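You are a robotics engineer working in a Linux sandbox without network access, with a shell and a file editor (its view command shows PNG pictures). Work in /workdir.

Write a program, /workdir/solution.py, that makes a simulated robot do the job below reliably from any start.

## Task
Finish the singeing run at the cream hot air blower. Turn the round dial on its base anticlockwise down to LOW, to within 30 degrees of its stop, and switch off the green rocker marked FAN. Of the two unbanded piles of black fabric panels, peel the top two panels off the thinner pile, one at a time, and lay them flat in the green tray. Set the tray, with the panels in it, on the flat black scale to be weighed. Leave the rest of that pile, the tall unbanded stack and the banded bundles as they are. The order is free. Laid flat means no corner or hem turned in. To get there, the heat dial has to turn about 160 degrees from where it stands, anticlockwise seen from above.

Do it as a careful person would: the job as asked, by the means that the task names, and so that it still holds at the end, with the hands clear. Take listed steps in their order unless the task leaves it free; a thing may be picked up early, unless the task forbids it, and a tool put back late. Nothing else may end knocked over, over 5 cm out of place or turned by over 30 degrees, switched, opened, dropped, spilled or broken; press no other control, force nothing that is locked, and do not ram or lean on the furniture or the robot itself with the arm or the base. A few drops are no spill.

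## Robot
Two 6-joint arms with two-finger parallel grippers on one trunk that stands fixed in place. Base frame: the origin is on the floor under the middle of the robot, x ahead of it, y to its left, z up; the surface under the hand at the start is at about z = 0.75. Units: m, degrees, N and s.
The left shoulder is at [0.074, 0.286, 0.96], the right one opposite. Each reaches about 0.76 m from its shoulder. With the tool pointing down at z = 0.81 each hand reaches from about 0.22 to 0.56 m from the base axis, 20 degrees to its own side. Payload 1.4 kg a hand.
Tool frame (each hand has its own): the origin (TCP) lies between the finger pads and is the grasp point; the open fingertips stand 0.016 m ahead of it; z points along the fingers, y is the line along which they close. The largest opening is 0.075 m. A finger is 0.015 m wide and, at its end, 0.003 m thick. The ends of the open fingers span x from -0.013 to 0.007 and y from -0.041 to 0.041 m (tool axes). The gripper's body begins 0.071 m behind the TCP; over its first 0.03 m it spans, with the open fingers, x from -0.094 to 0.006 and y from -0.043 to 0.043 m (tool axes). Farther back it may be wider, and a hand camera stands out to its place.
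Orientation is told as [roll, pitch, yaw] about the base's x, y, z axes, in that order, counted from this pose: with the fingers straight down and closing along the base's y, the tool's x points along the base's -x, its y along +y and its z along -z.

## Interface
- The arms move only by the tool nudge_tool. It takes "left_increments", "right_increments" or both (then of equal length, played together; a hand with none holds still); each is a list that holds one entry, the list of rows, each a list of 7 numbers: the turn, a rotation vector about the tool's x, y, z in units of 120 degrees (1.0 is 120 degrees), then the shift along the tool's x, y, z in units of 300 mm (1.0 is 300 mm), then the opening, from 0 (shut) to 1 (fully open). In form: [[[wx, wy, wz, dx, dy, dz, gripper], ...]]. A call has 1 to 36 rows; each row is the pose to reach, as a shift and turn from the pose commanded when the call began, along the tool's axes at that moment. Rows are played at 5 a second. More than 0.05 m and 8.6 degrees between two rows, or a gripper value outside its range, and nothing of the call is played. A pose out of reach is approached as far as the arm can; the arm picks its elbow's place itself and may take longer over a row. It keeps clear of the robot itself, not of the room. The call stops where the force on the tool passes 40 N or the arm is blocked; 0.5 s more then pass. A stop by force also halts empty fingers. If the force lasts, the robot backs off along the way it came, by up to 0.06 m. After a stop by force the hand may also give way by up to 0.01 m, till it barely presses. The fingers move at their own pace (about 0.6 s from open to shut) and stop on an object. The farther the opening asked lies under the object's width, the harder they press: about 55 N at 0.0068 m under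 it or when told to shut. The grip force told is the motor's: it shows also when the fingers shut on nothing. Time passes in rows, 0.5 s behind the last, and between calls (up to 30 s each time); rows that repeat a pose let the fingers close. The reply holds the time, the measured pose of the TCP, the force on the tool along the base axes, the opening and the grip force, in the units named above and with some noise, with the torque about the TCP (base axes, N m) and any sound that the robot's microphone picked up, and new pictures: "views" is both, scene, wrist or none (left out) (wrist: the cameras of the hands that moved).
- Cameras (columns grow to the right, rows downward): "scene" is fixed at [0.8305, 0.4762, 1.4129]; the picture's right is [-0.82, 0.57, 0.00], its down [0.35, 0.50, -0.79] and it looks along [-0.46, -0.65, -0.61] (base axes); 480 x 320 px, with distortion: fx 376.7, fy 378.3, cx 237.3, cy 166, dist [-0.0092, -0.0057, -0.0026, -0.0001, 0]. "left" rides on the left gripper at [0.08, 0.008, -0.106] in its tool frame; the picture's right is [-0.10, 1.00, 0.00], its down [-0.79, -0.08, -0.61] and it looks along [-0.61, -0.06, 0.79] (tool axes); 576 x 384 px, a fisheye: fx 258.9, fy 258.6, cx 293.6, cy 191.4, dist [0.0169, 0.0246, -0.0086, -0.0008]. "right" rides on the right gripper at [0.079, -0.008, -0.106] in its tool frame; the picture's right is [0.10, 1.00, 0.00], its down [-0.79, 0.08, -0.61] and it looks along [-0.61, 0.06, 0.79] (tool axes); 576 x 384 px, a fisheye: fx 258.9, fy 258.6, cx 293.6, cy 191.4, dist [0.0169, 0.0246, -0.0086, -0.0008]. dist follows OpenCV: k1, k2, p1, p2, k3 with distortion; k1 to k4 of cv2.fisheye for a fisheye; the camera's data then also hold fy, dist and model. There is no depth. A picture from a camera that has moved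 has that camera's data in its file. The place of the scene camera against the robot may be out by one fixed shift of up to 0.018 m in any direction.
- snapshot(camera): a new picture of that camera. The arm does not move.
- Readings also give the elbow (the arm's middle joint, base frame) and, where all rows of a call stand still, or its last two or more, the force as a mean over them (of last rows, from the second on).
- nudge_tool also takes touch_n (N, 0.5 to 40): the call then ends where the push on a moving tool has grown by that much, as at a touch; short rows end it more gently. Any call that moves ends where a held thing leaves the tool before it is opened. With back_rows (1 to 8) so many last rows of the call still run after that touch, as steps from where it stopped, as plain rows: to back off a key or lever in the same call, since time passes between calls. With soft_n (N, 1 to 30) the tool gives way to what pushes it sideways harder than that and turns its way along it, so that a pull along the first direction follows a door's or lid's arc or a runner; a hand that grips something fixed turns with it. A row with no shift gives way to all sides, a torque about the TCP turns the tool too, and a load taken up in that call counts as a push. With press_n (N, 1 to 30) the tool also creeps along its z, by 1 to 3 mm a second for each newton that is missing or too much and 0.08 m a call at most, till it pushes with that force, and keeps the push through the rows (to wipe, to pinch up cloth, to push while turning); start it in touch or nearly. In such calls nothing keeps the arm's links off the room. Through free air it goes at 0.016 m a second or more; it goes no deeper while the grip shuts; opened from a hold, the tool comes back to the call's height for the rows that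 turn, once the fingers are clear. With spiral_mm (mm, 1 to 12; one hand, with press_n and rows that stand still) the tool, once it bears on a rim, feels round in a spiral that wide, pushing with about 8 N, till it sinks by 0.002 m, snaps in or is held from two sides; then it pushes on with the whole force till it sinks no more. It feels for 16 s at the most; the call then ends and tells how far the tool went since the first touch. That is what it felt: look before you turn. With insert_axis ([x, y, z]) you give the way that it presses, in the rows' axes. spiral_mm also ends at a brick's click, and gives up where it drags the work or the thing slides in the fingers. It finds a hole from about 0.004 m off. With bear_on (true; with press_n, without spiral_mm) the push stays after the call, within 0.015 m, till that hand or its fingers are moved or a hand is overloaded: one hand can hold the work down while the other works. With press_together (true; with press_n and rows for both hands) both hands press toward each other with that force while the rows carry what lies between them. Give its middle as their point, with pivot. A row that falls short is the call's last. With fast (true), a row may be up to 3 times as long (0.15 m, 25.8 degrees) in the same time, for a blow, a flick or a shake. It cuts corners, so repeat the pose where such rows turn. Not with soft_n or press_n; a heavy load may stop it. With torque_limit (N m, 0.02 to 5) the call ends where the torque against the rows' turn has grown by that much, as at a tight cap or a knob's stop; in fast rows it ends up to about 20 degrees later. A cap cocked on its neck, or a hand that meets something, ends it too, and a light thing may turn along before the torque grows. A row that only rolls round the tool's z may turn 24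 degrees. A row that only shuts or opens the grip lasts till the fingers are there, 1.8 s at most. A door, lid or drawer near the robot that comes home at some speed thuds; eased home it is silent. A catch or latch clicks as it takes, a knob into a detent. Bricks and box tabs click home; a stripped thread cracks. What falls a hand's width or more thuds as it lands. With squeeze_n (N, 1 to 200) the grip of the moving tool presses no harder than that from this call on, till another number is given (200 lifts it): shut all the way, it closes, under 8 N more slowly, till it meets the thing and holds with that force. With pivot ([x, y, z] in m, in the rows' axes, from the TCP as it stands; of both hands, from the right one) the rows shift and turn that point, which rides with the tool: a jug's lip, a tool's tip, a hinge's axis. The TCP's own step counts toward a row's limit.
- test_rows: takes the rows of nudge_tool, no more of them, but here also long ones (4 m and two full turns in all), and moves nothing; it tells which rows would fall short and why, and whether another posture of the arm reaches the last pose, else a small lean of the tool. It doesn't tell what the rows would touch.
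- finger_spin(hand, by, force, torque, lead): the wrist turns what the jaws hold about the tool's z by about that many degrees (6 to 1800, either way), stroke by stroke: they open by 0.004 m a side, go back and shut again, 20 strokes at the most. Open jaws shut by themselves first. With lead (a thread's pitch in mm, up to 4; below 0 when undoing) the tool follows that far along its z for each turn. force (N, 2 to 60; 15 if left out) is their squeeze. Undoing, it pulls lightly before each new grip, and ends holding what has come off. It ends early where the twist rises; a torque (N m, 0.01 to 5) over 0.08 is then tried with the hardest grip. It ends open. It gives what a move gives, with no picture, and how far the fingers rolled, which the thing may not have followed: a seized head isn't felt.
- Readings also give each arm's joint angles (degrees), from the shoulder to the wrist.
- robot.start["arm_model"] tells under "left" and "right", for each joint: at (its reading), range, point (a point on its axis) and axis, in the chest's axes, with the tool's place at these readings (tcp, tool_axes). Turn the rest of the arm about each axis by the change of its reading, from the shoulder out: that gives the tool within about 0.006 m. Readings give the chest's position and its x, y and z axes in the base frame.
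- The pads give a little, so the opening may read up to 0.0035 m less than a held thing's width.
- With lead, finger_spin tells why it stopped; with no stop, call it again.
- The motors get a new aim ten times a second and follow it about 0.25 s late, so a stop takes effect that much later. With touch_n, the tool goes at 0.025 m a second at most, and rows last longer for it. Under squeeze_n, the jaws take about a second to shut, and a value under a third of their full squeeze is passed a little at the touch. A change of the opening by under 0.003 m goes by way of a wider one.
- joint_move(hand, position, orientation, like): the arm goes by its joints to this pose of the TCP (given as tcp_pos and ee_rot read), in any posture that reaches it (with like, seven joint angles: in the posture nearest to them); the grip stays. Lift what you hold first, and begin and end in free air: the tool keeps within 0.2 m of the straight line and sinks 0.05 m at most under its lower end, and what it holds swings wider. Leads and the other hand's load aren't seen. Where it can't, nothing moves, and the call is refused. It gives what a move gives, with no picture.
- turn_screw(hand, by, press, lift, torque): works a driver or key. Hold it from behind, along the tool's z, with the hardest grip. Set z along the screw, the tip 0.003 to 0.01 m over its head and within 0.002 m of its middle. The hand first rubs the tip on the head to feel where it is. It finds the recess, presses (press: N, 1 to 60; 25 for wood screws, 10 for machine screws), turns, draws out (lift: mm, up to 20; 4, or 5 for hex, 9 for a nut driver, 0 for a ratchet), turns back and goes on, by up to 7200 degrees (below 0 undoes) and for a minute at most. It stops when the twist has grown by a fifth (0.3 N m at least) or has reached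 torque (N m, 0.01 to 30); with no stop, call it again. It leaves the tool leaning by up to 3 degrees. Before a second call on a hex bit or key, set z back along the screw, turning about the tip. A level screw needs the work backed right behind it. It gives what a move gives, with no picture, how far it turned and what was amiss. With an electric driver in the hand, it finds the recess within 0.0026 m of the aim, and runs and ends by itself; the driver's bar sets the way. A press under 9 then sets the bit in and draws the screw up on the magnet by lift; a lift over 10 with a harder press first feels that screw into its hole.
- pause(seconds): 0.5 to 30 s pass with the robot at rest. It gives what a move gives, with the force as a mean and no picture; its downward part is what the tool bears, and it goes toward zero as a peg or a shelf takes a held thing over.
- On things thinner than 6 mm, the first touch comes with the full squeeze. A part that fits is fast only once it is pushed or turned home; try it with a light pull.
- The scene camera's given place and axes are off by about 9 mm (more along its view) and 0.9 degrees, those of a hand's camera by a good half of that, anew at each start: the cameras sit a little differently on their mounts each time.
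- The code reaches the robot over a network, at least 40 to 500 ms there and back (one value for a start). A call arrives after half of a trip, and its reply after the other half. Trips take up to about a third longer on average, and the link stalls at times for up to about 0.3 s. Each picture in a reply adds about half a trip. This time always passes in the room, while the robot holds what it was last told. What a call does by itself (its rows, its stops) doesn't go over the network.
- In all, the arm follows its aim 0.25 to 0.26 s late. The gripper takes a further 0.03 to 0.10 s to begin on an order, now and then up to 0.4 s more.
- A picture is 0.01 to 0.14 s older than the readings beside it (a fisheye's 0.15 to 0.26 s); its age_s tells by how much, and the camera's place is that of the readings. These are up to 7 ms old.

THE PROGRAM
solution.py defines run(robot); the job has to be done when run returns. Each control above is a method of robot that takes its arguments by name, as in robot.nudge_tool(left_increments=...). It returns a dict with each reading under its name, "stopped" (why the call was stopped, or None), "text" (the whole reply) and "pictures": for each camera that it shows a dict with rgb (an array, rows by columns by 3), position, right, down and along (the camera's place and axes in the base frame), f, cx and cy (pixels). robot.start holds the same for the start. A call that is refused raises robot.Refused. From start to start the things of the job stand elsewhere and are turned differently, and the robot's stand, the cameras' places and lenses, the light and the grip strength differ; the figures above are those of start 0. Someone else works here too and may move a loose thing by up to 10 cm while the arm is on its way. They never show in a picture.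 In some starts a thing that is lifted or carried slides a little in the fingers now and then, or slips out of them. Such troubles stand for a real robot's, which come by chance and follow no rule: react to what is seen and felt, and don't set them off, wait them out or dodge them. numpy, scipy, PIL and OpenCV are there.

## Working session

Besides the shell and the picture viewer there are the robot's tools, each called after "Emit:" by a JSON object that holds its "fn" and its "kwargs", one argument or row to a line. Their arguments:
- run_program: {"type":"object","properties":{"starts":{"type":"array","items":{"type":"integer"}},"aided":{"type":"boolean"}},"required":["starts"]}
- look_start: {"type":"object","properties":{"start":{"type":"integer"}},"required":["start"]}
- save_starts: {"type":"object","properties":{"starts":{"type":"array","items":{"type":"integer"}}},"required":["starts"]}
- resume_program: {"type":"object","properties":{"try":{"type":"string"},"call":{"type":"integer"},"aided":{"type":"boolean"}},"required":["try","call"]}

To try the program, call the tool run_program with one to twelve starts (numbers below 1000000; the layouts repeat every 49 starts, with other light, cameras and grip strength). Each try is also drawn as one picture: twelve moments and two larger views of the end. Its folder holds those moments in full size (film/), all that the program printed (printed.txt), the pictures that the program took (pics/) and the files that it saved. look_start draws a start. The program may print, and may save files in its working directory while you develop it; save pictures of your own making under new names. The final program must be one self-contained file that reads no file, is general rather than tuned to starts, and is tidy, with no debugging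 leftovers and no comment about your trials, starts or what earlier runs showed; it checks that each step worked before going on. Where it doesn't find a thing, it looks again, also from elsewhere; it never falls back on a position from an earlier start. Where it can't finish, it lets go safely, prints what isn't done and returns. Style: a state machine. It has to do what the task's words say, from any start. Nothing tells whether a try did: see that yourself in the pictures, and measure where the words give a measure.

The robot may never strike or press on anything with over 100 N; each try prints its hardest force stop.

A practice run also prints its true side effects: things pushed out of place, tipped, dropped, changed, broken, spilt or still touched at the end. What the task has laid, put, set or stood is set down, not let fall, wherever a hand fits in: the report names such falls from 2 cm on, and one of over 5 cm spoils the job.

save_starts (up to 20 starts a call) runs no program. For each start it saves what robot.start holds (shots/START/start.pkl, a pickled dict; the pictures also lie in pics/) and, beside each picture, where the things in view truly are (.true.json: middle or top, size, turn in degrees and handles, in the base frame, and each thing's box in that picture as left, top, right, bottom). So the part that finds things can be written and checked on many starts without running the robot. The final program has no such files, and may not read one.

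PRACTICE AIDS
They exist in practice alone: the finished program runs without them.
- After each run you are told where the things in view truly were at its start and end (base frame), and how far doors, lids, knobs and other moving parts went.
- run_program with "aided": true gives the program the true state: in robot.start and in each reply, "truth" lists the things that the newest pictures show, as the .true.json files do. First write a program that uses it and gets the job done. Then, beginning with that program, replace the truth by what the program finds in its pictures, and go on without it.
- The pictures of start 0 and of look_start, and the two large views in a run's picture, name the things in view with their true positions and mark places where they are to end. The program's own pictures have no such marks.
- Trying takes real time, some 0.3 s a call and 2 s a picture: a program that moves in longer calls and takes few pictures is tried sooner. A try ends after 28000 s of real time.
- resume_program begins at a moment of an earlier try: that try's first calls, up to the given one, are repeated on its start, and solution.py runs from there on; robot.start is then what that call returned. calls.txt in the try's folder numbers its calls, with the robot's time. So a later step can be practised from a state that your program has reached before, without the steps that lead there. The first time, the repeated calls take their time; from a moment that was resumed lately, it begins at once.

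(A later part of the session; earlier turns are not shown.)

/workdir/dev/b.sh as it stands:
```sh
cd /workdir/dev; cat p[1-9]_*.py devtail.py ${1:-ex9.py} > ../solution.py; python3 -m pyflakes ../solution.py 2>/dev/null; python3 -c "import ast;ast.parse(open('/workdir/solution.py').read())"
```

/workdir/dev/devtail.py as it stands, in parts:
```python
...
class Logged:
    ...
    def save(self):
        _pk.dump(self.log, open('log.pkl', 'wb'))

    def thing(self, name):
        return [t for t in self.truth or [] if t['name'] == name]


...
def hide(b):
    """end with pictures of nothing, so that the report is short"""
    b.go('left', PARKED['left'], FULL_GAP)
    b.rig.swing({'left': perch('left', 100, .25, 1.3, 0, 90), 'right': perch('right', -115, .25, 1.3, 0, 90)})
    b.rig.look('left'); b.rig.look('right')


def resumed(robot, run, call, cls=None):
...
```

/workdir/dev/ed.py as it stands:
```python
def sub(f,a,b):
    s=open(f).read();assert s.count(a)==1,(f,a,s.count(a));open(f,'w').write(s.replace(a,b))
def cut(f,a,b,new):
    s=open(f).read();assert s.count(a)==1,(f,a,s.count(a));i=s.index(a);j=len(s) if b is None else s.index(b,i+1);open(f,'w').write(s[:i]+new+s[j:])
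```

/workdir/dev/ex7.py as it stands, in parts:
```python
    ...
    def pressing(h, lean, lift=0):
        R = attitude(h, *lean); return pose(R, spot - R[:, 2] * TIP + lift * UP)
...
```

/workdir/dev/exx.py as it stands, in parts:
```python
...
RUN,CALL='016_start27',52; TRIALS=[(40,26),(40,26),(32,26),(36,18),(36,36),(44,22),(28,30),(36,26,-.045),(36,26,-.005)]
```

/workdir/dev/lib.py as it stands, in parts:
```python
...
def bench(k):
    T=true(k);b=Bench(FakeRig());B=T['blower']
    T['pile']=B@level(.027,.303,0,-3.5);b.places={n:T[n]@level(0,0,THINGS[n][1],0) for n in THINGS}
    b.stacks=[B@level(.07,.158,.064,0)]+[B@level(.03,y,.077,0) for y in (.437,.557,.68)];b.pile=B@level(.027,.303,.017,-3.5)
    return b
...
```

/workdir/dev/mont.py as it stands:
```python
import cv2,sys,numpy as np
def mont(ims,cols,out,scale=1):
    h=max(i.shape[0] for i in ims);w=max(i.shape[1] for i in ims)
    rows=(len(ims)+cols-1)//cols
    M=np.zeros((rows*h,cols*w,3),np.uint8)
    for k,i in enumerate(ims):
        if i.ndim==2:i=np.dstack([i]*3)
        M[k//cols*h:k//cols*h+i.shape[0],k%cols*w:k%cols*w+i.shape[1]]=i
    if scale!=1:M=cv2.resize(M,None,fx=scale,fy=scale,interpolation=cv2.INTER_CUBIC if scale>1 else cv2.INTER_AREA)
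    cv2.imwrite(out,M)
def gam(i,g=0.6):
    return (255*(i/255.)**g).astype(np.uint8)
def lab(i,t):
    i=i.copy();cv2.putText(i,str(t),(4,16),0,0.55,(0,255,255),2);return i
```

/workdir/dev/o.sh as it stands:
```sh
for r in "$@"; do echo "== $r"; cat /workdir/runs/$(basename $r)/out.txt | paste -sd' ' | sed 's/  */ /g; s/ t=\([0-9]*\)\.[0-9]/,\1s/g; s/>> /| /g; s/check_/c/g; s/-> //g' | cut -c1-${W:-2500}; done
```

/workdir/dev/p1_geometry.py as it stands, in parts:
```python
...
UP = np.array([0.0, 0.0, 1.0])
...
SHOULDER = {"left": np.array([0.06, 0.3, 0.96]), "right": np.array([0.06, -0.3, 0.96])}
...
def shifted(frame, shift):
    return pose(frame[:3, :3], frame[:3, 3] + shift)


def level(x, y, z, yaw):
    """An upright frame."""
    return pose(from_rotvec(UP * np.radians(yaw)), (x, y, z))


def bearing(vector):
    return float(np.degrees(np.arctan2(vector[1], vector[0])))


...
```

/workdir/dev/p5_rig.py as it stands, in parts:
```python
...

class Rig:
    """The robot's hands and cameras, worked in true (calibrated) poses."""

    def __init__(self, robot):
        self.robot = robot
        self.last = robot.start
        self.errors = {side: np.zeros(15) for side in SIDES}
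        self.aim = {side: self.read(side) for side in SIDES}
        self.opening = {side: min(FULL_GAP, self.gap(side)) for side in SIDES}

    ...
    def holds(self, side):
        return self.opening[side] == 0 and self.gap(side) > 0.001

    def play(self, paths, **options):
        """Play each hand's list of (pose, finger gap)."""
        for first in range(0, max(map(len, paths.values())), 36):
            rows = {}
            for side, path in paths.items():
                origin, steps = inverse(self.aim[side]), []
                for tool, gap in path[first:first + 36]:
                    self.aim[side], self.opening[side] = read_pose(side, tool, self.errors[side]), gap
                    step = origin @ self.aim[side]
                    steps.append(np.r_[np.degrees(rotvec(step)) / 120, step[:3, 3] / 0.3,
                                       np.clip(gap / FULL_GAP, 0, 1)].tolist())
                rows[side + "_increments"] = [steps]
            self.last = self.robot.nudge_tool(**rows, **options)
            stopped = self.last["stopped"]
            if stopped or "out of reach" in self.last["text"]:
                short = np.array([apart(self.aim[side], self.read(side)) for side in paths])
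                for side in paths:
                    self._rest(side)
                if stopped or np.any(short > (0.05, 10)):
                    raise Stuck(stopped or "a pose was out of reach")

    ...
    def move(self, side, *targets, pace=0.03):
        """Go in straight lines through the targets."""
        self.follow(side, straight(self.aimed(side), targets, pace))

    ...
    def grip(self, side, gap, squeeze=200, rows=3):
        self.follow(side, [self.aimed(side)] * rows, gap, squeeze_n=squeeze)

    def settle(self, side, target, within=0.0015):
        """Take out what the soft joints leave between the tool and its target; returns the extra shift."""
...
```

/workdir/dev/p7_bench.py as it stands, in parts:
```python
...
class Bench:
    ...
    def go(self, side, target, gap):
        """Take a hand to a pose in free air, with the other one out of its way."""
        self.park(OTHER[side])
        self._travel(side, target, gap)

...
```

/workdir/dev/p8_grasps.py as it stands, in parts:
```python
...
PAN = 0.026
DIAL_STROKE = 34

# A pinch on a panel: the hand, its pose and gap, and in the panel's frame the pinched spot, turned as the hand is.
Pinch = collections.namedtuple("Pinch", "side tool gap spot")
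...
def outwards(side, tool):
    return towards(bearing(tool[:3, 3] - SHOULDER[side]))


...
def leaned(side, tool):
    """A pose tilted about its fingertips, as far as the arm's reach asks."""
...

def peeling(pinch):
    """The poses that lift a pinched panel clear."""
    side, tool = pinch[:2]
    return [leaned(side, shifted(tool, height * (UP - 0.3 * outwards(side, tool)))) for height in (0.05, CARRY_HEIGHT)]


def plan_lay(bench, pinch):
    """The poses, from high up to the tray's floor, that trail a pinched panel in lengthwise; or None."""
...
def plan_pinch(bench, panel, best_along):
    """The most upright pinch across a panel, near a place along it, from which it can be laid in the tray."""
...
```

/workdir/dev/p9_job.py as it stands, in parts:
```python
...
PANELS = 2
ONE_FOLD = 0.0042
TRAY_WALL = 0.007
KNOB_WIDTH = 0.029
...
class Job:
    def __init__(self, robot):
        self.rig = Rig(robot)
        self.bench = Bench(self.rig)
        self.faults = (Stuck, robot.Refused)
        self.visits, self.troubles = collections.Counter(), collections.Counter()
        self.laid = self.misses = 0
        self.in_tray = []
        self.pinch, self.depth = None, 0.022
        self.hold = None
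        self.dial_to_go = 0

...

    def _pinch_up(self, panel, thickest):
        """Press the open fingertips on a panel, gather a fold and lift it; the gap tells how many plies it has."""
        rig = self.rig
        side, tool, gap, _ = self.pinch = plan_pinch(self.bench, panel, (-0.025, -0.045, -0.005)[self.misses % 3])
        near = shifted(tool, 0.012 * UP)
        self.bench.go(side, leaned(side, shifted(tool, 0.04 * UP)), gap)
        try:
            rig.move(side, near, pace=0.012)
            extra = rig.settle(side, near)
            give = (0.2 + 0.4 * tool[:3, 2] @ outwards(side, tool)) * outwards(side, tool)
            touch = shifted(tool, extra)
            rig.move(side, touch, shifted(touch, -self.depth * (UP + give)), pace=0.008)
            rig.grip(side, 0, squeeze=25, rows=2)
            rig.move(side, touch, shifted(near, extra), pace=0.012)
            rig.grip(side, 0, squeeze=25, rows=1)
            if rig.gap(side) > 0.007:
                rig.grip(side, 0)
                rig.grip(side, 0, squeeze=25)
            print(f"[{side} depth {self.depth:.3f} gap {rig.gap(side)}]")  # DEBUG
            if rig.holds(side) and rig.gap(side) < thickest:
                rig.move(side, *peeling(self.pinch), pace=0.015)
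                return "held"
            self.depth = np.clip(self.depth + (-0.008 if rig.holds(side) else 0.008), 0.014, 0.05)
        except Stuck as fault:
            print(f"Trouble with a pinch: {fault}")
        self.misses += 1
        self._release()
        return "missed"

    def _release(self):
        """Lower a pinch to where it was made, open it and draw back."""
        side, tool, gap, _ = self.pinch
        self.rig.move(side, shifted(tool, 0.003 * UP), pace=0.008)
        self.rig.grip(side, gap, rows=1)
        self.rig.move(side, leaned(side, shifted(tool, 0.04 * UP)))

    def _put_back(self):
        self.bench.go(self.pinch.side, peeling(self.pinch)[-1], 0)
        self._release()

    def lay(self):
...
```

```bash
cd /workdir/dev; cat ex11.py; cat exx.py; cat pinches.py; cat mock.py; cat ed.py; ls /workdir/runs | tail -40
```

```text
def trial(r, j, w, depth, along=-0.025, squeeze=25, steps=1, ease=None):
    rig, b = j.rig, j.bench
    s = j.pinch.side; b.go(s, shifted(peeling(j.pinch)[-1], -.04 * outwards(s, j.pinch.tool)), .075); r.snapshot(camera=s)
    P = sorted([t for t in r.thing('black quarter panel') if np.linalg.norm(t['centre'] - b.places['pile'][:3, 3]) < .05], key=lambda t: -t['centre'][2])
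    if len(P) < 1: return
    C = np.array(P[0]['own_corners']); yaw = bearing(C[2] - C[0]) - bearing((165, -91))
    F = level(*C[0][:2], P[0]['centre'][2], yaw) @ level(.081, -.038, 0, 0)
    side, tool, _, _ = j.pinch = plan_pinch(b, F, along); gap = w / 1000
    near = shifted(tool, 0.012 * UP)
    b.go(side, leaned(side, shifted(tool, 0.04 * UP)), gap)
    rig.move(side, near, pace=0.012)
    extra = rig.settle(side, near)
    give = (0.2 + 0.4 * tool[:3, 2] @ outwards(side, tool)) * outwards(side, tool)
    touch = shifted(tool, extra)
    rig.move(side, touch, shifted(touch, -depth / 1000 * (UP + give)), pace=0.008)
    def tops(): return [round(1000 * (t['top_z'] - F[2, 3])) for t in sorted([t for t in r.thing('black quarter panel') if np.linalg.norm(t['centre'] - F[:3, 3]) < .06], key=lambda t: -t['top_z'])[:2]]
    o = f"z{F[2,3]*1000-760:.0f} w{w} d{depth} a{along} q{squeeze} n{steps} e{ease} l{np.degrees(np.arcsin(-tool[2,0])):.0f} F{rig.last[side + '_force'][2]:.0f} at{(carry(inverse(F), carry(rig.tool(side), FINGERTIPS)) * 1000).round()}"
    if ease is not None:
        A, B = rig.aimed(side), shifted(touch, -ease / 1000 * (UP + give))
        rig.play({side: [(between(A, B, min(1, 1.5 * k / steps)), gap * (1 - k / steps)) for k in range(1, steps + 1)]}, squeeze_n=squeeze)
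    elif steps > 1: rig.play({side: [(rig.aimed(side), gap * (1 - k / steps)) for k in range(1, steps + 1)]}, squeeze_n=squeeze)
    else: rig.grip(side, 0, squeeze=squeeze, rows=2)
    o += f" g{rig.gap(side)*1000:.1f} {tops()}"
    rig.move(side, touch, shifted(near, extra), pace=0.012)
    if rig.gap(side) > 0.007:
        rig.grip(side, 0); rig.grip(side, 0, squeeze=25)
    o += f" > g{rig.gap(side)*1000:.1f} {tops()}"
    if rig.holds(side):
        rig.move(side, *peeling(j.pinch), pace=0.025)
        o += f" left {[t['centre'] for t in sorted([t for t in r.thing('black quarter panel') if np.linalg.norm(t['centre'] - F[:3, 3]) < .1], key=lambda t: -t['top_z'])[:1]]}"
        T = plan_lay(b, j.pinch); b.go(side, T[0], 0); rig.move(side, T[2]); rig.grip(side, .045, rows=1); rig.move(side, T[1])
    else: rig.move(side, leaned(side, shifted(tool, 0.04 * UP)))
    print(o, '|')
def run(robot):
    r, j = resumed(robot, RUN, CALL)
    try:
        for t in TRIALS: trial(r, j, *t)
        hide(j.bench)
    finally: r.save()
def trial(r, j, w, depth, along=-0.025, squeeze=25, steps=1, ease=None):
    rig, b = j.rig, j.bench
    j.pinch = j.pinch or plan_pinch(b, b.places["pile"], -.025); s = j.pinch.side; b.go(s, shifted(peeling(j.pinch)[-1], -.04 * outwards(s, j.pinch.tool)), .075); r.snapshot(camera=s)
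    P = sorted([t for t in r.thing('black quarter panel') if np.linalg.norm(t['centre'] - b.places['pile'][:3, 3]) < .05], key=lambda t: -t['centre'][2])
    if len(P) < 1: return
    C = np.array(P[0]['own_corners']); yaw = bearing(C[2] - C[0]) - bearing((165, -91))
    F = level(*C[0][:2], P[0]['centre'][2], yaw) @ level(.081, -.038, 0, 0)
    side, tool, _, _ = j.pinch = plan_pinch(b, F, along); gap = w / 1000
    near = shifted(tool, 0.012 * UP)
    b.go(side, leaned(side, shifted(tool, 0.04 * UP)), gap)
    rig.move(side, near, pace=0.012)
    extra = rig.settle(side, near)
    give = (0.2 + 0.4 * tool[:3, 2] @ outwards(side, tool)) * outwards(side, tool)
    touch = shifted(tool, extra)
    rig.move(side, touch, shifted(touch, -depth / 1000 * (UP + give)), pace=0.008)
    def tops(): return [round(1000 * (t['top_z'] - F[2, 3])) for t in sorted([t for t in r.thing('black quarter panel') if np.linalg.norm(t['centre'] - F[:3, 3]) < .06], key=lambda t: -t['top_z'])[:2]]
    o = f"z{F[2,3]*1000-760:.0f} w{w} d{depth} a{along} q{squeeze} n{steps} e{ease} l{np.degrees(np.arcsin(-tool[2,0])):.0f} F{rig.last[side + '_force'][2]:.0f} at{(carry(inverse(F), carry(rig.tool(side), FINGERTIPS)) * 1000).round()}"
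    if ease is not None:
        A, B = rig.aimed(side), shifted(touch, -ease / 1000 * (UP + give))
        rig.play({side: [(between(A, B, min(1, 1.5 * k / steps)), gap * (1 - k / steps)) for k in range(1, steps + 1)]}, squeeze_n=squeeze)
    elif steps > 1: rig.play({side: [(rig.aimed(side), gap * (1 - k / steps)) for k in range(1, steps + 1)]}, squeeze_n=squeeze)
    else: rig.grip(side, 0, squeeze=squeeze, rows=2)
    o += f" g{rig.gap(side)*1000:.1f} {tops()}"
    rig.move(side, touch, shifted(near, extra), pace=0.012)
    if rig.gap(side) > 0.007:
        rig.grip(side, 0); rig.grip(side, 0, squeeze=25)
    o += f" > g{rig.gap(side)*1000:.1f} {tops()}"
    if rig.holds(side):
        rig.move(side, *peeling(j.pinch), pace=0.025)
        o += f" left {[t['centre'] for t in sorted([t for t in r.thing('black quarter panel') if np.linalg.norm(t['centre'] - F[:3, 3]) < .1], key=lambda t: -t['top_z'])[:1]]}"
        T = plan_lay(b, j.pinch); b.go(side, T[0], 0); rig.move(side, T[2]); rig.grip(side, .045, rows=1); rig.move(side, T[1])
    else: rig.move(side, leaned(side, shifted(tool, 0.04 * UP)))
    print(o, '|')
def run(robot):
    r, j = resumed(robot, RUN, CALL)
    try:
        for t in TRIALS: trial(r, j, *t)
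        hide(j.bench)
    finally: r.save()
RUN,CALL='016_start27',52; TRIALS=[(40,26),(40,26),(32,26),(36,18),(36,36),(44,22),(28,30),(36,26,-.045),(36,26,-.005)]
from lib import *
for run in sorted(os.path.basename(r) for a in sys.argv[1:] for r in glob.glob('/workdir/runs/'+a)):
    try:L=pickle.load(open(f'/workdir/runs/{run}/log.pkl','rb'));E=pickle.load(open(f'/workdir/runs/{run}/errors.pkl','rb'))
    except Exception:continue
    o=[]
    for k,(n,kw,r) in enumerate(L[:-3]):
        for s in SIDES:
            if n=='nudge_tool' and s+'_increments' in kw and kw[s+'_increments'][0][-1][6]==0 and L[k-1][2].get(s+'_finger_gap',0)>.02 and 'squeeze_n' in kw:
                p=L[k-1][2];T=true_pose(s,rd(p,s),E[s]);tip=carry(T,FINGERTIPS)
                P=sorted([t for t in L[k-2][2].get('truth') or [] if t['name']=='black quarter panel' and np.linalg.norm(t['centre']-tip)<.07],key=lambda t:-t['centre'][2])
                if not P or tip[2]>.772:continue
                g=[L[k+i][2].get(s+'_finger_gap',1) for i in range(6)];g=g[:([i for i,x in enumerate(g) if x>.025]+[6])[0]] or [1]
                o.append(f"z{P[0]['centre'][2]*1000-760:.0f} l{np.degrees(np.arcsin(-T[2,0])):.0f} s{np.degrees(np.arcsin(T[2,1])):.0f} w{p[s+'_finger_gap']*1000:.0f} F{L[k-2][2][s+'_force'][2]:.0f}>{p[s+'_force'][2]:.0f}>{r[s+'_force'][2]:.0f} d{(tip[2]-P[0]['centre'][2])*1000:.0f} g{g[0]*1000:.0f}>{g[-1]*1000:.1f}")
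    if o:print(run,' | '.join(o[:int(os.environ.get('N',7))]))
from lib import *
import lib,io,contextlib
L0=pickle.load(open('/workdir/runs/016_start32/log.pkl','rb'));ST=L0[0][2];del L0
class Mock:
    class Refused(Exception):pass
    def __init__(s):
        s.T={d:perch(d,*SWEEP[-1]) for d in SIDES};s.g={d:.075 for d in SIDES};s.start=s.reply();s.rows=0;s.calls=0;s.pics=0;s.job=None;s.low=(1,'');s.arms=(1,'')
    def reply(s):
        r=dict(stopped=None,text='')
        for d in SIDES:r.update({d+'_tcp_pos':s.T[d][:3,3],d+'_ee_rot':Rotation.from_matrix(s.T[d][:3,:3]@FINGERS_DOWN.T).as_euler('xyz',True),d+'_finger_gap':s.g[d]})
        return r
    def nudge_tool(s,**kw):
        s.calls+=1
        for d in SIDES:
            if d+'_increments' not in kw:continue
            rows=kw[d+'_increments'][0];T0=P=s.T[d];assert 1<=len(rows)<=36;s.rows+=len(rows)+2.5
            O=arm_balls(OTHER[d],s.T[OTHER[d]],.075)
            for w in rows:
                w=np.array(w);T=T0@pose(from_rotvec(np.radians(w[:3]*120)),w[3:6]*.3);a=apart(P,T);assert a[0]<.05 and a[1]<8.6,a;P=T
                q,st=joints_for(d,T)
                if st>.512 or abs(q[3])>np.radians(86) or abs(q[5])>np.radians(119):print('LIMIT',s.state,d,round(st,3),np.degrees(q).round(),file=sys.stderr)
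                A=arm_balls(d,T,.075);s.arms=min(s.arms,((np.linalg.norm(A[:,None,:3]-O[:,:3],axis=2)-A[:,3:]-O[:,3]).min().round(3),s.state))
            s.T[d]=T;s.g[d]=max(w[6]*.075,{'turn_dial':.029,'press_fan':0}.get(s.state,.003))
        return s.reply()
def sim(k,mod=None,err=None):
    r=Mock();j=Job(r);b=j.bench;B=bench(k)
    if mod:mod(B)
    if err is not None:
        for d in SIDES:j.rig.errors[d][3]=np.radians(err);j.rig.errors[d][6:9]=-(true_pose(d,perch(d,0,.33,.81,0,0),j.rig.errors[d])-perch(d,0,.33,.81,0,0))[:3,3]
    def look(d):r.pics+=1
    j.rig.look=look;b.survey=lambda:0;b.take_stock=lambda:(b.places.update(B.places),b.stacks.extend(B.stacks))
    b.track=lambda *a,**k:True;b.has_moved=lambda *a,**k:False;j._rim_height=lambda *a:0
    lib.panels_in_tray=lambda v,f:([f]*j.laid,0)
    def ref(v,d,f,*a,**k):
        if d is KNOB:return Found(1,f@level(0,0,0,105 if j.visits['turn_dial'] else -60))
        if d is ROCKER:return Found(1-(f[2,0]>0)*(.5-bool(j.visits['press_fan'])),f)
        return Found(1,f)
    lib.refine=ref;seq=[]
    for n in STATES:
        def w(n=n,f=getattr(j,n)):
            r.state=n;t=time.time()
            try:return f()
            finally:seq.append((time.time()-t,n))
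        setattr(j,n,w)
    o=io.StringIO();t=time.time()
    with contextlib.redirect_stdout(o):j.run()
    print(k,f'{r.rows/5:.0f}s {r.calls}c {r.pics}p cpu{time.time()-t:.0f} arms {r.arms[0]} {r.arms[1]} slow {max(seq)[0]:.0f} {max(seq)[1]}',*sorted(set(l for l in o.getvalue().split('\n') if l[:3] in('Tro','Not'))),flush=True)
if __name__=='__main__':
    for k in eval(sys.argv[1]):sim(k,err=float(sys.argv[2]) if len(sys.argv)>2 else None)
def sub(f,a,b):
    s=open(f).read();assert s.count(a)==1,(f,a,s.count(a));open(f,'w').write(s.replace(a,b))
def cut(f,a,b,new):
    s=open(f).read();assert s.count(a)==1,(f,a,s.count(a));i=s.index(a);j=len(s) if b is None else s.index(b,i+1);open(f,'w').write(s[:i]+new+s[j:])
004_start0
005_start0
005_start1
005_start22
006_start4
007_start4
008_start4
009_start4
010_start1
010_start10
010_start13
011_start15
011_start18
011_start25
011_start28
011_start30
011_start31
011_start40
011_start6
012_start0
012_start15
013_start0
014_start24
015_start2
015_start9
016_start27
016_start30
016_start32
017_start0
018_start15
018_start30
018_start9
019_start15
019_start30
019_start9
020_start30
021_start30
022_start27
```

```bash
cd /workdir/dev; python3 pinches.py '01[3-9]*' 2>&1 | cut -c1-200 | tail -90; for r in /workdir/runs/02[0-2]*; do echo $r; cat $r/out.txt | cut -c1-200; done
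```

```text
015_start2 z7 l29 s-2 w59 F2>8>6 d-4 g3>3.2 | z5 l28 s-1 w59 F0>8>7 d-3 g13>12.7 | z6 l26 s-1 w60 F0>6>5 d-4 g12>12.2 | z6 l27 s-1 w59 F-1>3>5 d-3 g12>12.1 | z6 l19 s-1 w59 F2>5>3 d-4 g5>5.4 | z6 l19 
015_start9 z7 l25 s-0 w60 F1>10>6 d-3 g3>2.9 | z5 l26 s-1 w58 F2>10>7 d-2 g13>13.1 | z6 l26 s-1 w59 F2>8>7 d-3 g13>12.7 | z6 l25 s-1 w59 F-0>4>3 d-2 g13>13.0 | z6 l26 s-1 w59 F1>5>5 d-3 g12>12.5 | z6 
016_start27 z7 l33 s-1 w61 F2>10>8 d-4 g6>5.2 | z8 l31 s-1 w58 F2>7>6 d-4 g10>5.3 | z8 l39 s-1 w66 F0>4>3 d-3 g13>3.2 | z6 l38 s-1 w66 F2>4>3 d-2 g12>3.3
016_start32 z7 l36 s-1 w58 F1>8>6 d-3 g3>3.1 | z5 l42 s-1 w63 F2>6>6 d-2 g10>3.1
019_start15 z7 l9 s1 w57 F1>9>8 d-4 g3>3.3 | z5 l9 s0 w57 F1>7>6 d-3 g3>3.0
019_start30 z7 l9 s-0 w57 F2>16>16 d-3 g7>3.2 | z5 l9 s-1 w57 F3>15>13 d-3 g14>13.0 | z6 l9 s-0 w52 F2>12>10 d-3 g12>5.9 | z6 l9 s-0 w61 F4>11>8 d-3 g13>10.3 | z6 l9 s-0 w58 F2>11>10 d-3 g12>5.7 | z6 
019_start9 z7 l24 s-1 w57 F1>10>7 d-4 g11>3.5 | z5 l24 s-1 w59 F1>6>5 d-2 g3>2.9
/workdir/runs/020_start30
z5 w40 d14 a-0.025 q25 n1 eNone l8 F10 at[-24.   6.  -2.] g2.9 [10, -1] > g2.9 [14, -1] left [[0.425, 0.495, 0.763]] |
/workdir/runs/021_start30
      # 8 {'stopped': 'stopped in row 4 (left hand): the held thing left the tool; the commanded pose is now the measured one'}
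/workdir/runs/022_start27
z7 w40 d26 a-0.025 q25 n1 eNone l30 F7 at[-23.   6.  -2.] g0.2 [1, -1] > g0.2 [0, -2] |
z7 w40 d26 a-0.025 q25 n1 eNone l30 F8 at[-23.   6.  -3.] g0.4 [1, -1] > g0.0 [0, -1] |
z7 w32 d26 a-0.025 q25 n1 eNone l30 F6 at[-27.   7.  -2.] g0.2 [1, -1] > g0.2 [0, -1] |
z7 w36 d18 a-0.025 q25 n1 eNone l30 F4 at[-26.   7.  -1.] g0.1 [0, -2] > g0.1 [0, -2] |
z7 w36 d36 a-0.025 q25 n1 eNone l30 F8 at[-24.   6.  -3.] g0.0 [1, -1] > g0.0 [1, -1] |
z7 w44 d22 a-0.025 q25 n1 eNone l30 F7 at[-21.   5.  -2.] g0.0 [0, -1] > g0.0 [0, -2] |
z7 w28 d30 a-0.025 q25 n1 eNone l32 F7 at[-24.   6.  -2.] g0.2 [1, -1] > g0.2 [0, -2] |
z7 w36 d26 a-0.045 q25 n1 eNone l26 F6 at[-44.   2.  -2.] g0.0 [3, 0] > g0.0 [0, -2] |
z7 w36 d26 a-0.005 q25 n1 eNone l36 F8 at[-2.  6. -2.] g0.1 [1, -1] > g0.1 [0, -2] |
```

```bash
cd /workdir/dev; cp p9_job.py old/p9_job_c3.py; cp p5_rig.py old/p5_rig_c3.py; cp p8_grasps.py old/p8_grasps_c3.py
cat > /tmp/e.py <<'EOF'
import sys; sys.path.insert(0,'/workdir/dev')
from ed import *
sub('p5_rig.py','''class Rig:
''','''class Slipped(Stuck):
    """What the fingers held has left them."""


class Rig:
''')
sub('p5_rig.py','''                if stopped or np.any(short > (0.05, 10)):
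''','''                if "left the tool" in (stopped or ""):
                    raise Slipped(stopped)
                if stopped or np.any(short > (0.05, 10)):
''')
sub('p8_grasps.py','''def peeling(pinch):''','''def pressing(pinch, force):
    """The shift of the aim, from the first touch, at which the soft arm presses straight down with a force."""
    side, tool = pinch[:2]
    out = outwards(side, tool)
    lever = (tool[:3, 3] - SHOULDER[side]) @ out
    return -force * lever ** 2 / ARM_STIFFNESS * (UP + (0.2 + 0.4 * tool[:3, 2] @ out) * out)


def peeling(pinch):''')
sub('p8_grasps.py','''DIAL_STROKE = 34
''','''DIAL_STROKE = 34
ARM_STIFFNESS = 100
''')
sub('p9_job.py','''ONE_FOLD = 0.0042
''','''PANEL_THICKNESS = 0.002
ONE_FOLD = 0.0042
# A panel buckles between the fingertips once their drive, force times span squared, is high enough;
# at not much more, the panel under it comes along. So the drive is raised in small steps.
PINCH_FORCE, FIRST_DRIVE, DRIVE_STEP = 7, 0.012, 1.15
''')
sub('p9_job.py','''self.pinch, self.depth = None, 0.022''','''self.pinch, self.drive = None, FIRST_DRIVE''')
cut('p9_job.py','''    def _pinch_up(self''','''    def _release(self''','''    def _pinch_up(self, panel, thickest):
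        """Gather a fold of a panel with the least drive that does it, and lift it; the gap tells its plies."""
        rig = self.rig
        side, tool, gap, _ = self.pinch = plan_pinch(self.bench, panel, (-0.025, -0.045, -0.005)[self.misses % 3])
        near = shifted(tool, 0.012 * UP)
        self.bench.go(side, leaned(side, shifted(tool, 0.04 * UP)), gap)
        try:
            rig.move(side, near, pace=0.012)
            touch = shifted(tool, rig.settle(side, near))
            for _ in range(6):
                if self._gather(touch):
                    self.drive /= DRIVE_STEP ** 2
                    break
                self.drive *= DRIVE_STEP
            if rig.holds(side) and rig.gap(side) < thickest:
                rig.move(side, *peeling(self.pinch), pace=0.015)
                return "held"
        except Stuck as fault:
            print(f"Trouble with a pinch: {fault}")
        self.misses += 1
        self._release()
        return "missed"

    def _gather(self, touch):
        """Press the open fingertips on the panel, shut them and lift them a little. Returns whether they hold."""
        rig, side = self.rig, self.pinch.side
        span = min(self.pinch.gap, np.sqrt(self.drive / PINCH_FORCE))
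        rig.grip(side, span, rows=1)
        rig.move(side, touch, shifted(touch, pressing(self.pinch, min(20, self.drive / span ** 2))), pace=0.008)
        note = f"w{span * 1000:.0f} F{rig.last[side + '_force'][2]:.0f}"  # DEBUG
        rig.grip(side, 0, squeeze=25, rows=2)
        note += f" g{rig.gap(side) * 1000:.0f}"  # DEBUG
        with contextlib.suppress(Slipped):
            rig.move(side, touch, shifted(touch, 0.012 * UP), pace=0.012)
        rig.move(side, shifted(touch, 0.012 * UP), pace=0.012)
        if rig.gap(side) > 0.007:
            rig.grip(side, 0)
            rig.grip(side, 0, squeeze=25)
        print(f"[{note}>{rig.gap(side) * 1000:.1f}]")  # DEBUG
        return rig.holds(side)

''')
EOF
python3 /tmp/e.py
cat > ex12.py <<'EOF'
def pile_truth(r, b):
    return sorted([t for t in r.thing('black quarter panel') if np.linalg.norm((t['centre'] - b.places['pile'][:3, 3])[:2]) < .06 and t['centre'][2] < .79], key=lambda t: -t['centre'][2])
def top_frame(r, j):
    b = j.bench
    j.pinch = j.pinch or plan_pinch(b, b.places["pile"], -.025); s = j.pinch.side
    b.go(s, shifted(peeling(j.pinch)[-1], -.04 * outwards(s, j.pinch.tool)), .075); r.snapshot(camera=s)
    P = pile_truth(r, b)
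    C = np.array(P[0]['own_corners']); yaw = bearing(C[2] - C[0]) - bearing((165, -91))
    return level(*C[0][:2], P[0]['centre'][2], yaw) @ level(.081, -.038, 0, 0)
def dump(j):
    rig, b, side = j.rig, j.bench, j.pinch.side
    try:
        T = plan_lay(b, j.pinch); b.go(side, T[0], 0); rig.move(side, T[2]); rig.grip(side, .045, rows=1); rig.move(side, T[1])
    except Slipped: print('SLIPPED')
def run(robot):
    global PINCH_FORCE
    r, j = resumed(robot, RUN, CALL)
    try:
        for PINCH_FORCE in FORCES:
            F = top_frame(r, j); print(f'N{PINCH_FORCE} z{F[2,3]*1000-750:.0f}'); j.misses = 0
            if j._pinch_up(F, 1) == 'held': dump(j)
            print('|')
        hide(j.bench)
    finally: r.save()
EOF
(cat ex12.py; echo "RUN,CALL='016_start27',52; FORCES=[7]*7") > exx.py; bash b.sh exx.py; for r in 016_start27 016_start32 019_start15 019_start30 019_start9 015_start2; do echo $r $(grep -m2 '>> peel' /workdir/runs/$r/out.txt) $(ls /workdir/runs/$r | grep -c state); done
```

```text
016_start27 >> peel #53 t=78.4 >> peel #68 t=112.6 19
016_start32 >> peel #53 t=88.0 >> peel #89 t=167.6 19
019_start15 >> peel #54 t=75.5 >> peel #81 t=115.3 17
019_start30 >> peel #90 t=157.8 >> peel #114 t=200.9 33
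019_start9 >> peel #50 t=71.3 >> peel #78 t=131.0 20
015_start2 >> peel #50 t=93.6 >> peel #85 t=188.4 33
```

Emit:
{"fn": "resume_program", "kwargs": {
  "try": "016_start27",
  "call": 52,
  "aided": true
}}

```text
start 27: the program crashed; ended at 362 s after 160 calls; force stops 0; side effects: pile was pushed out of place; pile was pushed out of place; pile was pushed out of place; pile was pushed out of place; picture: runs/023_start27/film.png
truly, at the start (base frame, m): heat dial middle [0.618, -0.24, 0.797], turned to 60.0 degrees (shut -110.0, open 110.0); black quarter panel middle [0.649, 0.052, 0.767], its own corners [[0.569, 0.105, 0.767], [0.557, 0.022, 0.767], [0.728, 0.001, 0.767], [0.709, 0.066, 0.767]], 100% lying open; done tray top [0.386, -0.148, 0.754], turned -88.0 degrees; black quarter panel middle [0.652, 0.051, 0.765], its own corners [[0.568, 0.096, 0.765], [0.564, 0.012, 0.765], [0.737, 0.008, 0.765], [0.711, 0.071, 0.765]], 100% lying open; green tray middle [0.386, -0.148, 0.785], turned -88.0 degrees; kitchen scale pan top [0.438, 0.2, 0.768], turned -90.0 degrees; fan switch middle [0.712, -0.216, 0.788], turned to 12.0 degrees (shut -12.0, open 12.0); kitchen scale tare button middle [0.334, 0.145, 0.769], slid to -0.0 (shut 0.0, open 0.002); kitchen scale middle [0.42, 0.2, 0.759], turned -90.0 degrees
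truly, at the end (base frame, m): heat dial middle [0.618, -0.24, 0.797], turned to 60.0 degrees (shut -110.0, open 110.0); black quarter panel middle [0.37, -0.151, 0.755], its own corners [[0.407, -0.063, 0.755], [0.323, -0.067, 0.755], [0.335, -0.239, 0.755], [0.395, -0.207, 0.755]], 100% lying open; done tray top [0.386, -0.148, 0.754], turned -88.0 degrees; black quarter panel middle [0.38, -0.14, 0.759], its own corners [[0.42, -0.054, 0.757], [0.336, -0.054, 0.758], [0.342, -0.227, 0.759], [0.404, -0.197, 0.758]], 100% lying open; green tray middle [0.386, -0.148, 0.785], turned -88.0 degrees; kitchen scale pan top [0.438, 0.2, 0.768], turned -90.0 degrees; fan switch middle [0.712, -0.216, 0.788], turned to 12.0 degrees (shut -12.0, open 12.0); banded black bundle middle [0.65, 0.197, 0.788], turned -90.0 degrees; black quarter panel middle [0.701, 0.032, 0.755], its own corners [[0.618, 0.08, 0.754], [0.611, -0.004, 0.755], [0.784, -0.014, 0.755], [0.76, 0.05, 0.755]], 100% lying open; black quarter panel middle [0.702, 0.035, 0.753], its own corners [[0.618, 0.08, 0.753], [0.613, -0.003, 0.753], [0.786, -0.01, 0.753], [0.761, 0.054, 0.753]], 100% lying open; black quarter panel middle [0.699, 0.031, 0.751], its own corners [[0.617, 0.081, 0.751], [0.608, -0.003, 0.751], [0.781, -0.017, 0.751], [0.759, 0.048, 0.751]], 100% lying open; black collar panel middle [0.695, -0.083, 0.814], its own corners [[0.612, -0.026, 0.813], [0.602, -0.12, 0.813], [0.749, -0.14, 0.814], [0.759, -0.045, 0.814]], 100% lying open; black collar panel middle [0.697, -0.082, 0.812], its own corners [[0.61, -0.032, 0.812], [0.606, -0.126, 0.812], [0.754, -0.135, 0.812], [0.758, -0.04, 0.812]], 100% lying open; black collar panel middle [0.695, -0.082, 0.81], its own corners [[0.609, -0.032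, 0.81], [0.604, -0.125, 0.81], [0.752, -0.136, 0.81], [0.757, -0.041, 0.81]], 100% lying open; black collar panel middle [0.696, -0.082, 0.808], its own corners [[0.613, -0.026, 0.808], [0.603, -0.119, 0.808], [0.75, -0.139, 0.808], [0.76, -0.044, 0.808]], 100% lying open; black collar panel middle [0.698, -0.082, 0.806], its own corners [[0.616, -0.024, 0.806], [0.603, -0.117, 0.806], [0.75, -0.14, 0.806], [0.762, -0.046, 0.806]], 100% lying open
truly, parts that move: heat dial turns from -110 (shut) to 110 (open) degrees: 60 at the start, 60 to 60 on the way, 60 at the end; fan switch turns from -12 (shut) to 12 (open) degrees: 12 at the start, 12 to 12 on the way, 12 at the end; kitchen scale tare button slides from 0 (shut) to 2 (open) mm: -0 at the start, -0 to -0 on the way, -0 at the end
Traceback (most recent call last):
  File "solution.py", line 1536, in run
    F = top_frame(r, j); print(f'N{PINCH_FORCE} z{F[2,3]*1000-750:.0f}'); j.misses = 0
  File "solution.py", line 1524, in top_frame
    C = np.array(P[0]['own_corners']); yaw = bearing(C[2] - C[0]) - bearing((165, -91))
                 ~^^^
IndexError: list index out of range
```

```bash
cd /workdir/dev; bash o.sh 023_start27; cat > /tmp/q.py <<'EOF'
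import sys; sys.path.insert(0,'/workdir/dev')
from lib import *
run=sys.argv[1]
L=pickle.load(open(f'/workdir/runs/{run}/log.pkl','rb'))
last=None
for k,(n,kw,r) in enumerate(L):
    P=[t for t in r.get('truth') or [] if t['name']=='black quarter panel' and t['centre'][0]>float(sys.argv[2])]
    if n=='snapshot': print(k,[(round(t['centre'][0]*1000),round(t['centre'][1]*1000),round(t['centre'][2]*1000-750)) for t in sorted(P,key=lambda t:-t['centre'][2])])
EOF
python3 /tmp/q.py 023_start27 0.55
```

```text
== 023_start27
N7 z17 [w41 F7 g1>0.3] [w44 F8 g3>2.6] | N7 z15 [w39 F8 g0>0.2] [w41 F7 g0>0.0] [w44 F7 g0>0.0] [w48 F7 g13>12.4] | N7 z12 [w41 F6 g0>0.0] [w44 F7 g0>0.2] [w48 F8 g3>3.0] | N7 z10 [w41 F5 g0>0.0] [w44 F7 g3>2.8] | N7 z8 [w39 F7 g0>0.0] [w41 F7 g0>0.0] [w44 F6 g0>0.0] [w48 F6 g3>3.1] | N7 z6 [w41 F4 g5>2.8] |
3 [(649, 52, 17), (652, 51, 15), (651, 50, 14), (650, 50, 12), (652, 50, 10), (650, 50, 8), (652, 50, 5), (653, 53, 3), (650, 50, 1)]
24 [(656, 50, 15), (655, 48, 13), (653, 48, 12), (655, 49, 10), (654, 49, 8), (656, 49, 4), (657, 52, 3), (654, 48, 1)]
62 [(656, 48, 12), (658, 48, 10), (656, 48, 8), (659, 48, 5), (660, 51, 3), (657, 48, 1)]
87 [(666, 46, 10), (665, 46, 8), (667, 46, 4), (668, 49, 3), (665, 46, 1)]
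109 [(667, 45, 8), (670, 45, 6), (669, 45, 4), (671, 48, 3), (668, 44, 1)]
145 [(693, 35, 6), (693, 34, 5), (695, 37, 3), (691, 34, 1)]
160 [(701, 32, 5), (702, 35, 3), (699, 31, 1)]
```

```bash
cd /workdir/dev; cat calls.py sv.py; python3 calls.py 023_start27 l 24 56 p | cut -c1-220; ls /workdir/runs/023_start27/film /workdir/runs/023_start27/pics
```

```text
from lib import *
run,s,a,b=sys.argv[1],{'l':'left','r':'right'}[sys.argv[2]],int(sys.argv[3]),int(sys.argv[4]);what=sys.argv[5] if len(sys.argv)>5 else ''
L=pickle.load(open(f'/workdir/runs/{run}/log.pkl','rb'));E=pickle.load(open(f'/workdir/runs/{run}/errors.pkl','rb'))
for k in range(a,min(b,len(L))):
    n,kw,r=L[k]
    if s+'_tcp_pos' not in r or n=='pause':continue
    if n=='nudge_tool' and s+'_increments' not in kw:continue
    T=true_pose(s,rd(r,s),E[s]);rows=kw.get(s+'_increments',[[[0]*7]])[0];tr=r.get('truth') or [];x=''
    if what=='p':x=' '.join(f"{np.array(t['centre'])*1000}".replace('.','')+f"^{t['top_z']*1000:.0f}" for t in sorted([t for t in tr if t['name']=='black quarter panel'],key=lambda t:-t['top_z'])[:2])
    if what=='t':x=' '.join(f"{t['centre']} y{t['yaw']} t{t['tilt']} {t['foot_top_z']}" for t in tr if t['name'] in('green tray',))+' '.join(f"{t['top']}" for t in tr if t['name']=='kitchen scale pan')
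    if what=='d':x=' '.join(f"{t['now']}" for t in tr if t['name'] in('heat dial','fan switch'))
    print(k,f"{r['time_s']:.0f}s n{len(rows)}",(carry(T,FINGERTIPS)*1000).round(1),f"l{np.degrees(np.arcsin(-T[2,0])):.0f} s{np.degrees(np.arcsin(T[2,1])):.1f}",np.round(r[s+'_force']).astype(int),f"g{r[s+'_finger_gap']*1000:.1f}/{r[s+'_grasp_force']:.0f}",x,(r.get('stopped') or '')[:60],r.get('sound') or '')
from lib import *
ims=[]
for a in sys.argv[3:]:
    run,ks=a.split(':');V=runviews(run)
    for k in ks.split(','):
        v=min([v for v in V if v.call>=int(k)],key=lambda v:v.call);ims.append(lab(pic(v,1,.7),f'{run[-7:]} {v.call}'))
mont(ims,int(sys.argv[1]),'/workdir/view/a.png',float(sys.argv[2]))
25 127s n7 [628.1  65.4 811.9] l36 s-1.6 [-4  2  0] g56.9/0 [656  50 765]^765 [655  48 763]^764  
26 129s n3 [632.1  64.5 783.7] l33 s-0.5 [ 1 -1  0] g56.9/0 [656  50 765]^765 [655  48 763]^764  
27 130s n1 [626.6  65.9 767. ] l32 s-0.1 [ 8 -4 -1] g56.9/0 [656  50 765]^765 [655  48 763]^764  
28 130s n1 [627.4  65.5 778. ] l32 s-0.1 [ 3 -1 -2] g56.9/0 [656  50 765]^765 [655  48 764]^764  
29 131s n1 [629.3  64.2 781.4] l32 s-0.2 [-6  2  0] g56.9/0 [656  50 765]^765 [655  48 764]^764  
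30 132s n1 [630.4  64.1 781.1] l33 s-0.4 [ 4 -1  1] g56.9/0 [656  50 765]^765 [655  48 764]^764  
31 133s n1 [626.8  64.9 772. ] l32 s-0.1 [ 9 -4  0] g56.9/0 [656  50 765]^765 [655  48 764]^764  
32 134s n1 [629.9  64.1 779.8] l32 s-0.3 [-7  4  0] g56.9/0 [656  50 765]^765 [655  48 764]^764  
33 134s n1 [625.8  65.7 771.5] l32 s0.1 [ 6 -2  0] g56.9/0 [656  50 765]^765 [655  48 764]^764  
34 135s n1 [625.5  65.6 771.4] l32 s0.2 [-4  2  0] g39.1/0 [656  50 765]^765 [655  48 764]^764  
35 137s n6 [630.4  63.6 763.5] l34 s-0.9 [ 3 -2  8] g39.1/0 [658  50 765]^766 [657  48 763]^764  
36 143s n2 [633.5  63.3 764. ] l36 s-1.1 [-3  0  5] g0.2/10 [658  50 765]^766 [656  48 763]^764  
37 145s n5 [627.8  65.3 779.1] l33 s0.2 [-15   7   0] g0.2/10 [657  51 765]^766 [656  48 764]^764  
38 145s n1 [628.8  65.2 780.3] l33 s0.2 [-6  3  0] g0.2/10 [657  51 765]^766 [656  48 764]^764  
39 146s n1 [628.9  65.4 779.5] l33 s0.2 [ 1 -1  1] g41.1/0 [657  51 765]^766 [656  48 764]^764  
40 148s n6 [630.6  64.5 763.2] l35 s-0.6 [ 3 -2  7] g41.1/0 [658  50 765]^767 [657  48 763]^765  
41 151s n2 [634.7  62.8 763. ] l36 s-1.3 [-1  1  5] g0.0/40 [658  50 765]^766 [657  48 763]^764  
42 153s n5 [629.1  65.4 776.5] l33 s0.0 [-9  2  1] g0.0/40 [657  50 765]^766 [657  48 764]^764  
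43 154s n1 [629.1  65.4 776.4] l33 s0.0 [-8  4  0] g0.0/40 [657  50 765]^766 [657  48 764]^764  
44 155s n1 [630.3  64.6 779.1] l33 s-0.2 [3 0 1] g44.4/0 [657  50 765]^766 [657  48 764]^764  
45 156s n6 [630.2  64.  763.3] l35 s-1.0 [ 5 -4  7] g44.4/0 [658  50 765]^766 [657  48 763]^764  
46 162s n2 [633.5  63.9 763.5] l36 s-1.1 [-1  1  5] g0.0/2 [658  50 765]^766 [657  48 763]^764  
47 164s n5 [628.9  65.8 773.5] l33 s0.2 [ 2  0 -1] g0.0/0 [657  51 765]^765 [657  48 764]^764  
48 165s n1 [628.8  65.8 773.3] l33 s0.2 [0 0 0] g0.0/0 [657  51 765]^765 [657  48 764]^764  
49 166s n1 [626.8  65.6 772.9] l32 s0.2 [-6  3  0] g48.2/0 [657  51 765]^765 [657  48 764]^764  
50 168s n6 [628.2  64.1 763.4] l34 s-0.8 [ 4 -2  7] g47.9/0 [658  50 765]^767 [658  47 763]^765  
51 170s n2 [634.4  62.2 764.3] l36 s-1.3 [-1  1  6] g12.7/21 [662  55 768]^780 [660  48 764]^774  
52 172s n5 [628.7  64.9 775.8] l33 s0.1 [-8  3  0] g12.3/24 [656  59 774]^790 [655  52 768]^784  
53 172s n1 [628.7  64.9 775.8] l33 s0.1 [-7  3  0] g12.3/24 [656  59 774]^790 [655  52 768]^784  
54 174s n3 [628.4  64.3 777.6] l33 s-0.0 [ 0 -1  1] g9.2/52 [656  59 775]^793 [654  53 769]^786  
55 175s n3 [628.5  64.6 777.5] l33 s-0.1 [1 0 0] g12.4/27 [656  59 775]^792 [654  52 769]^786  
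/workdir/runs/023_start27/film:
00_78s.png
01_92s.png
02_112s.png
03_125s.png
04_143s.png
05_172s.png
06_192s.png
07_228s.png
08_253s.png
09_281s.png
10_330s.png
11_362s.png

/workdir/runs/023_start27/pics:
064_right.json
064_right.png
068_left.json
068_left.png
095_left.json
095_left.png
139_left.json
139_left.png
168_left.json
168_left.png
193_left.json
193_left.png
233_left.json
233_left.png
249_left.json
249_left.png
```

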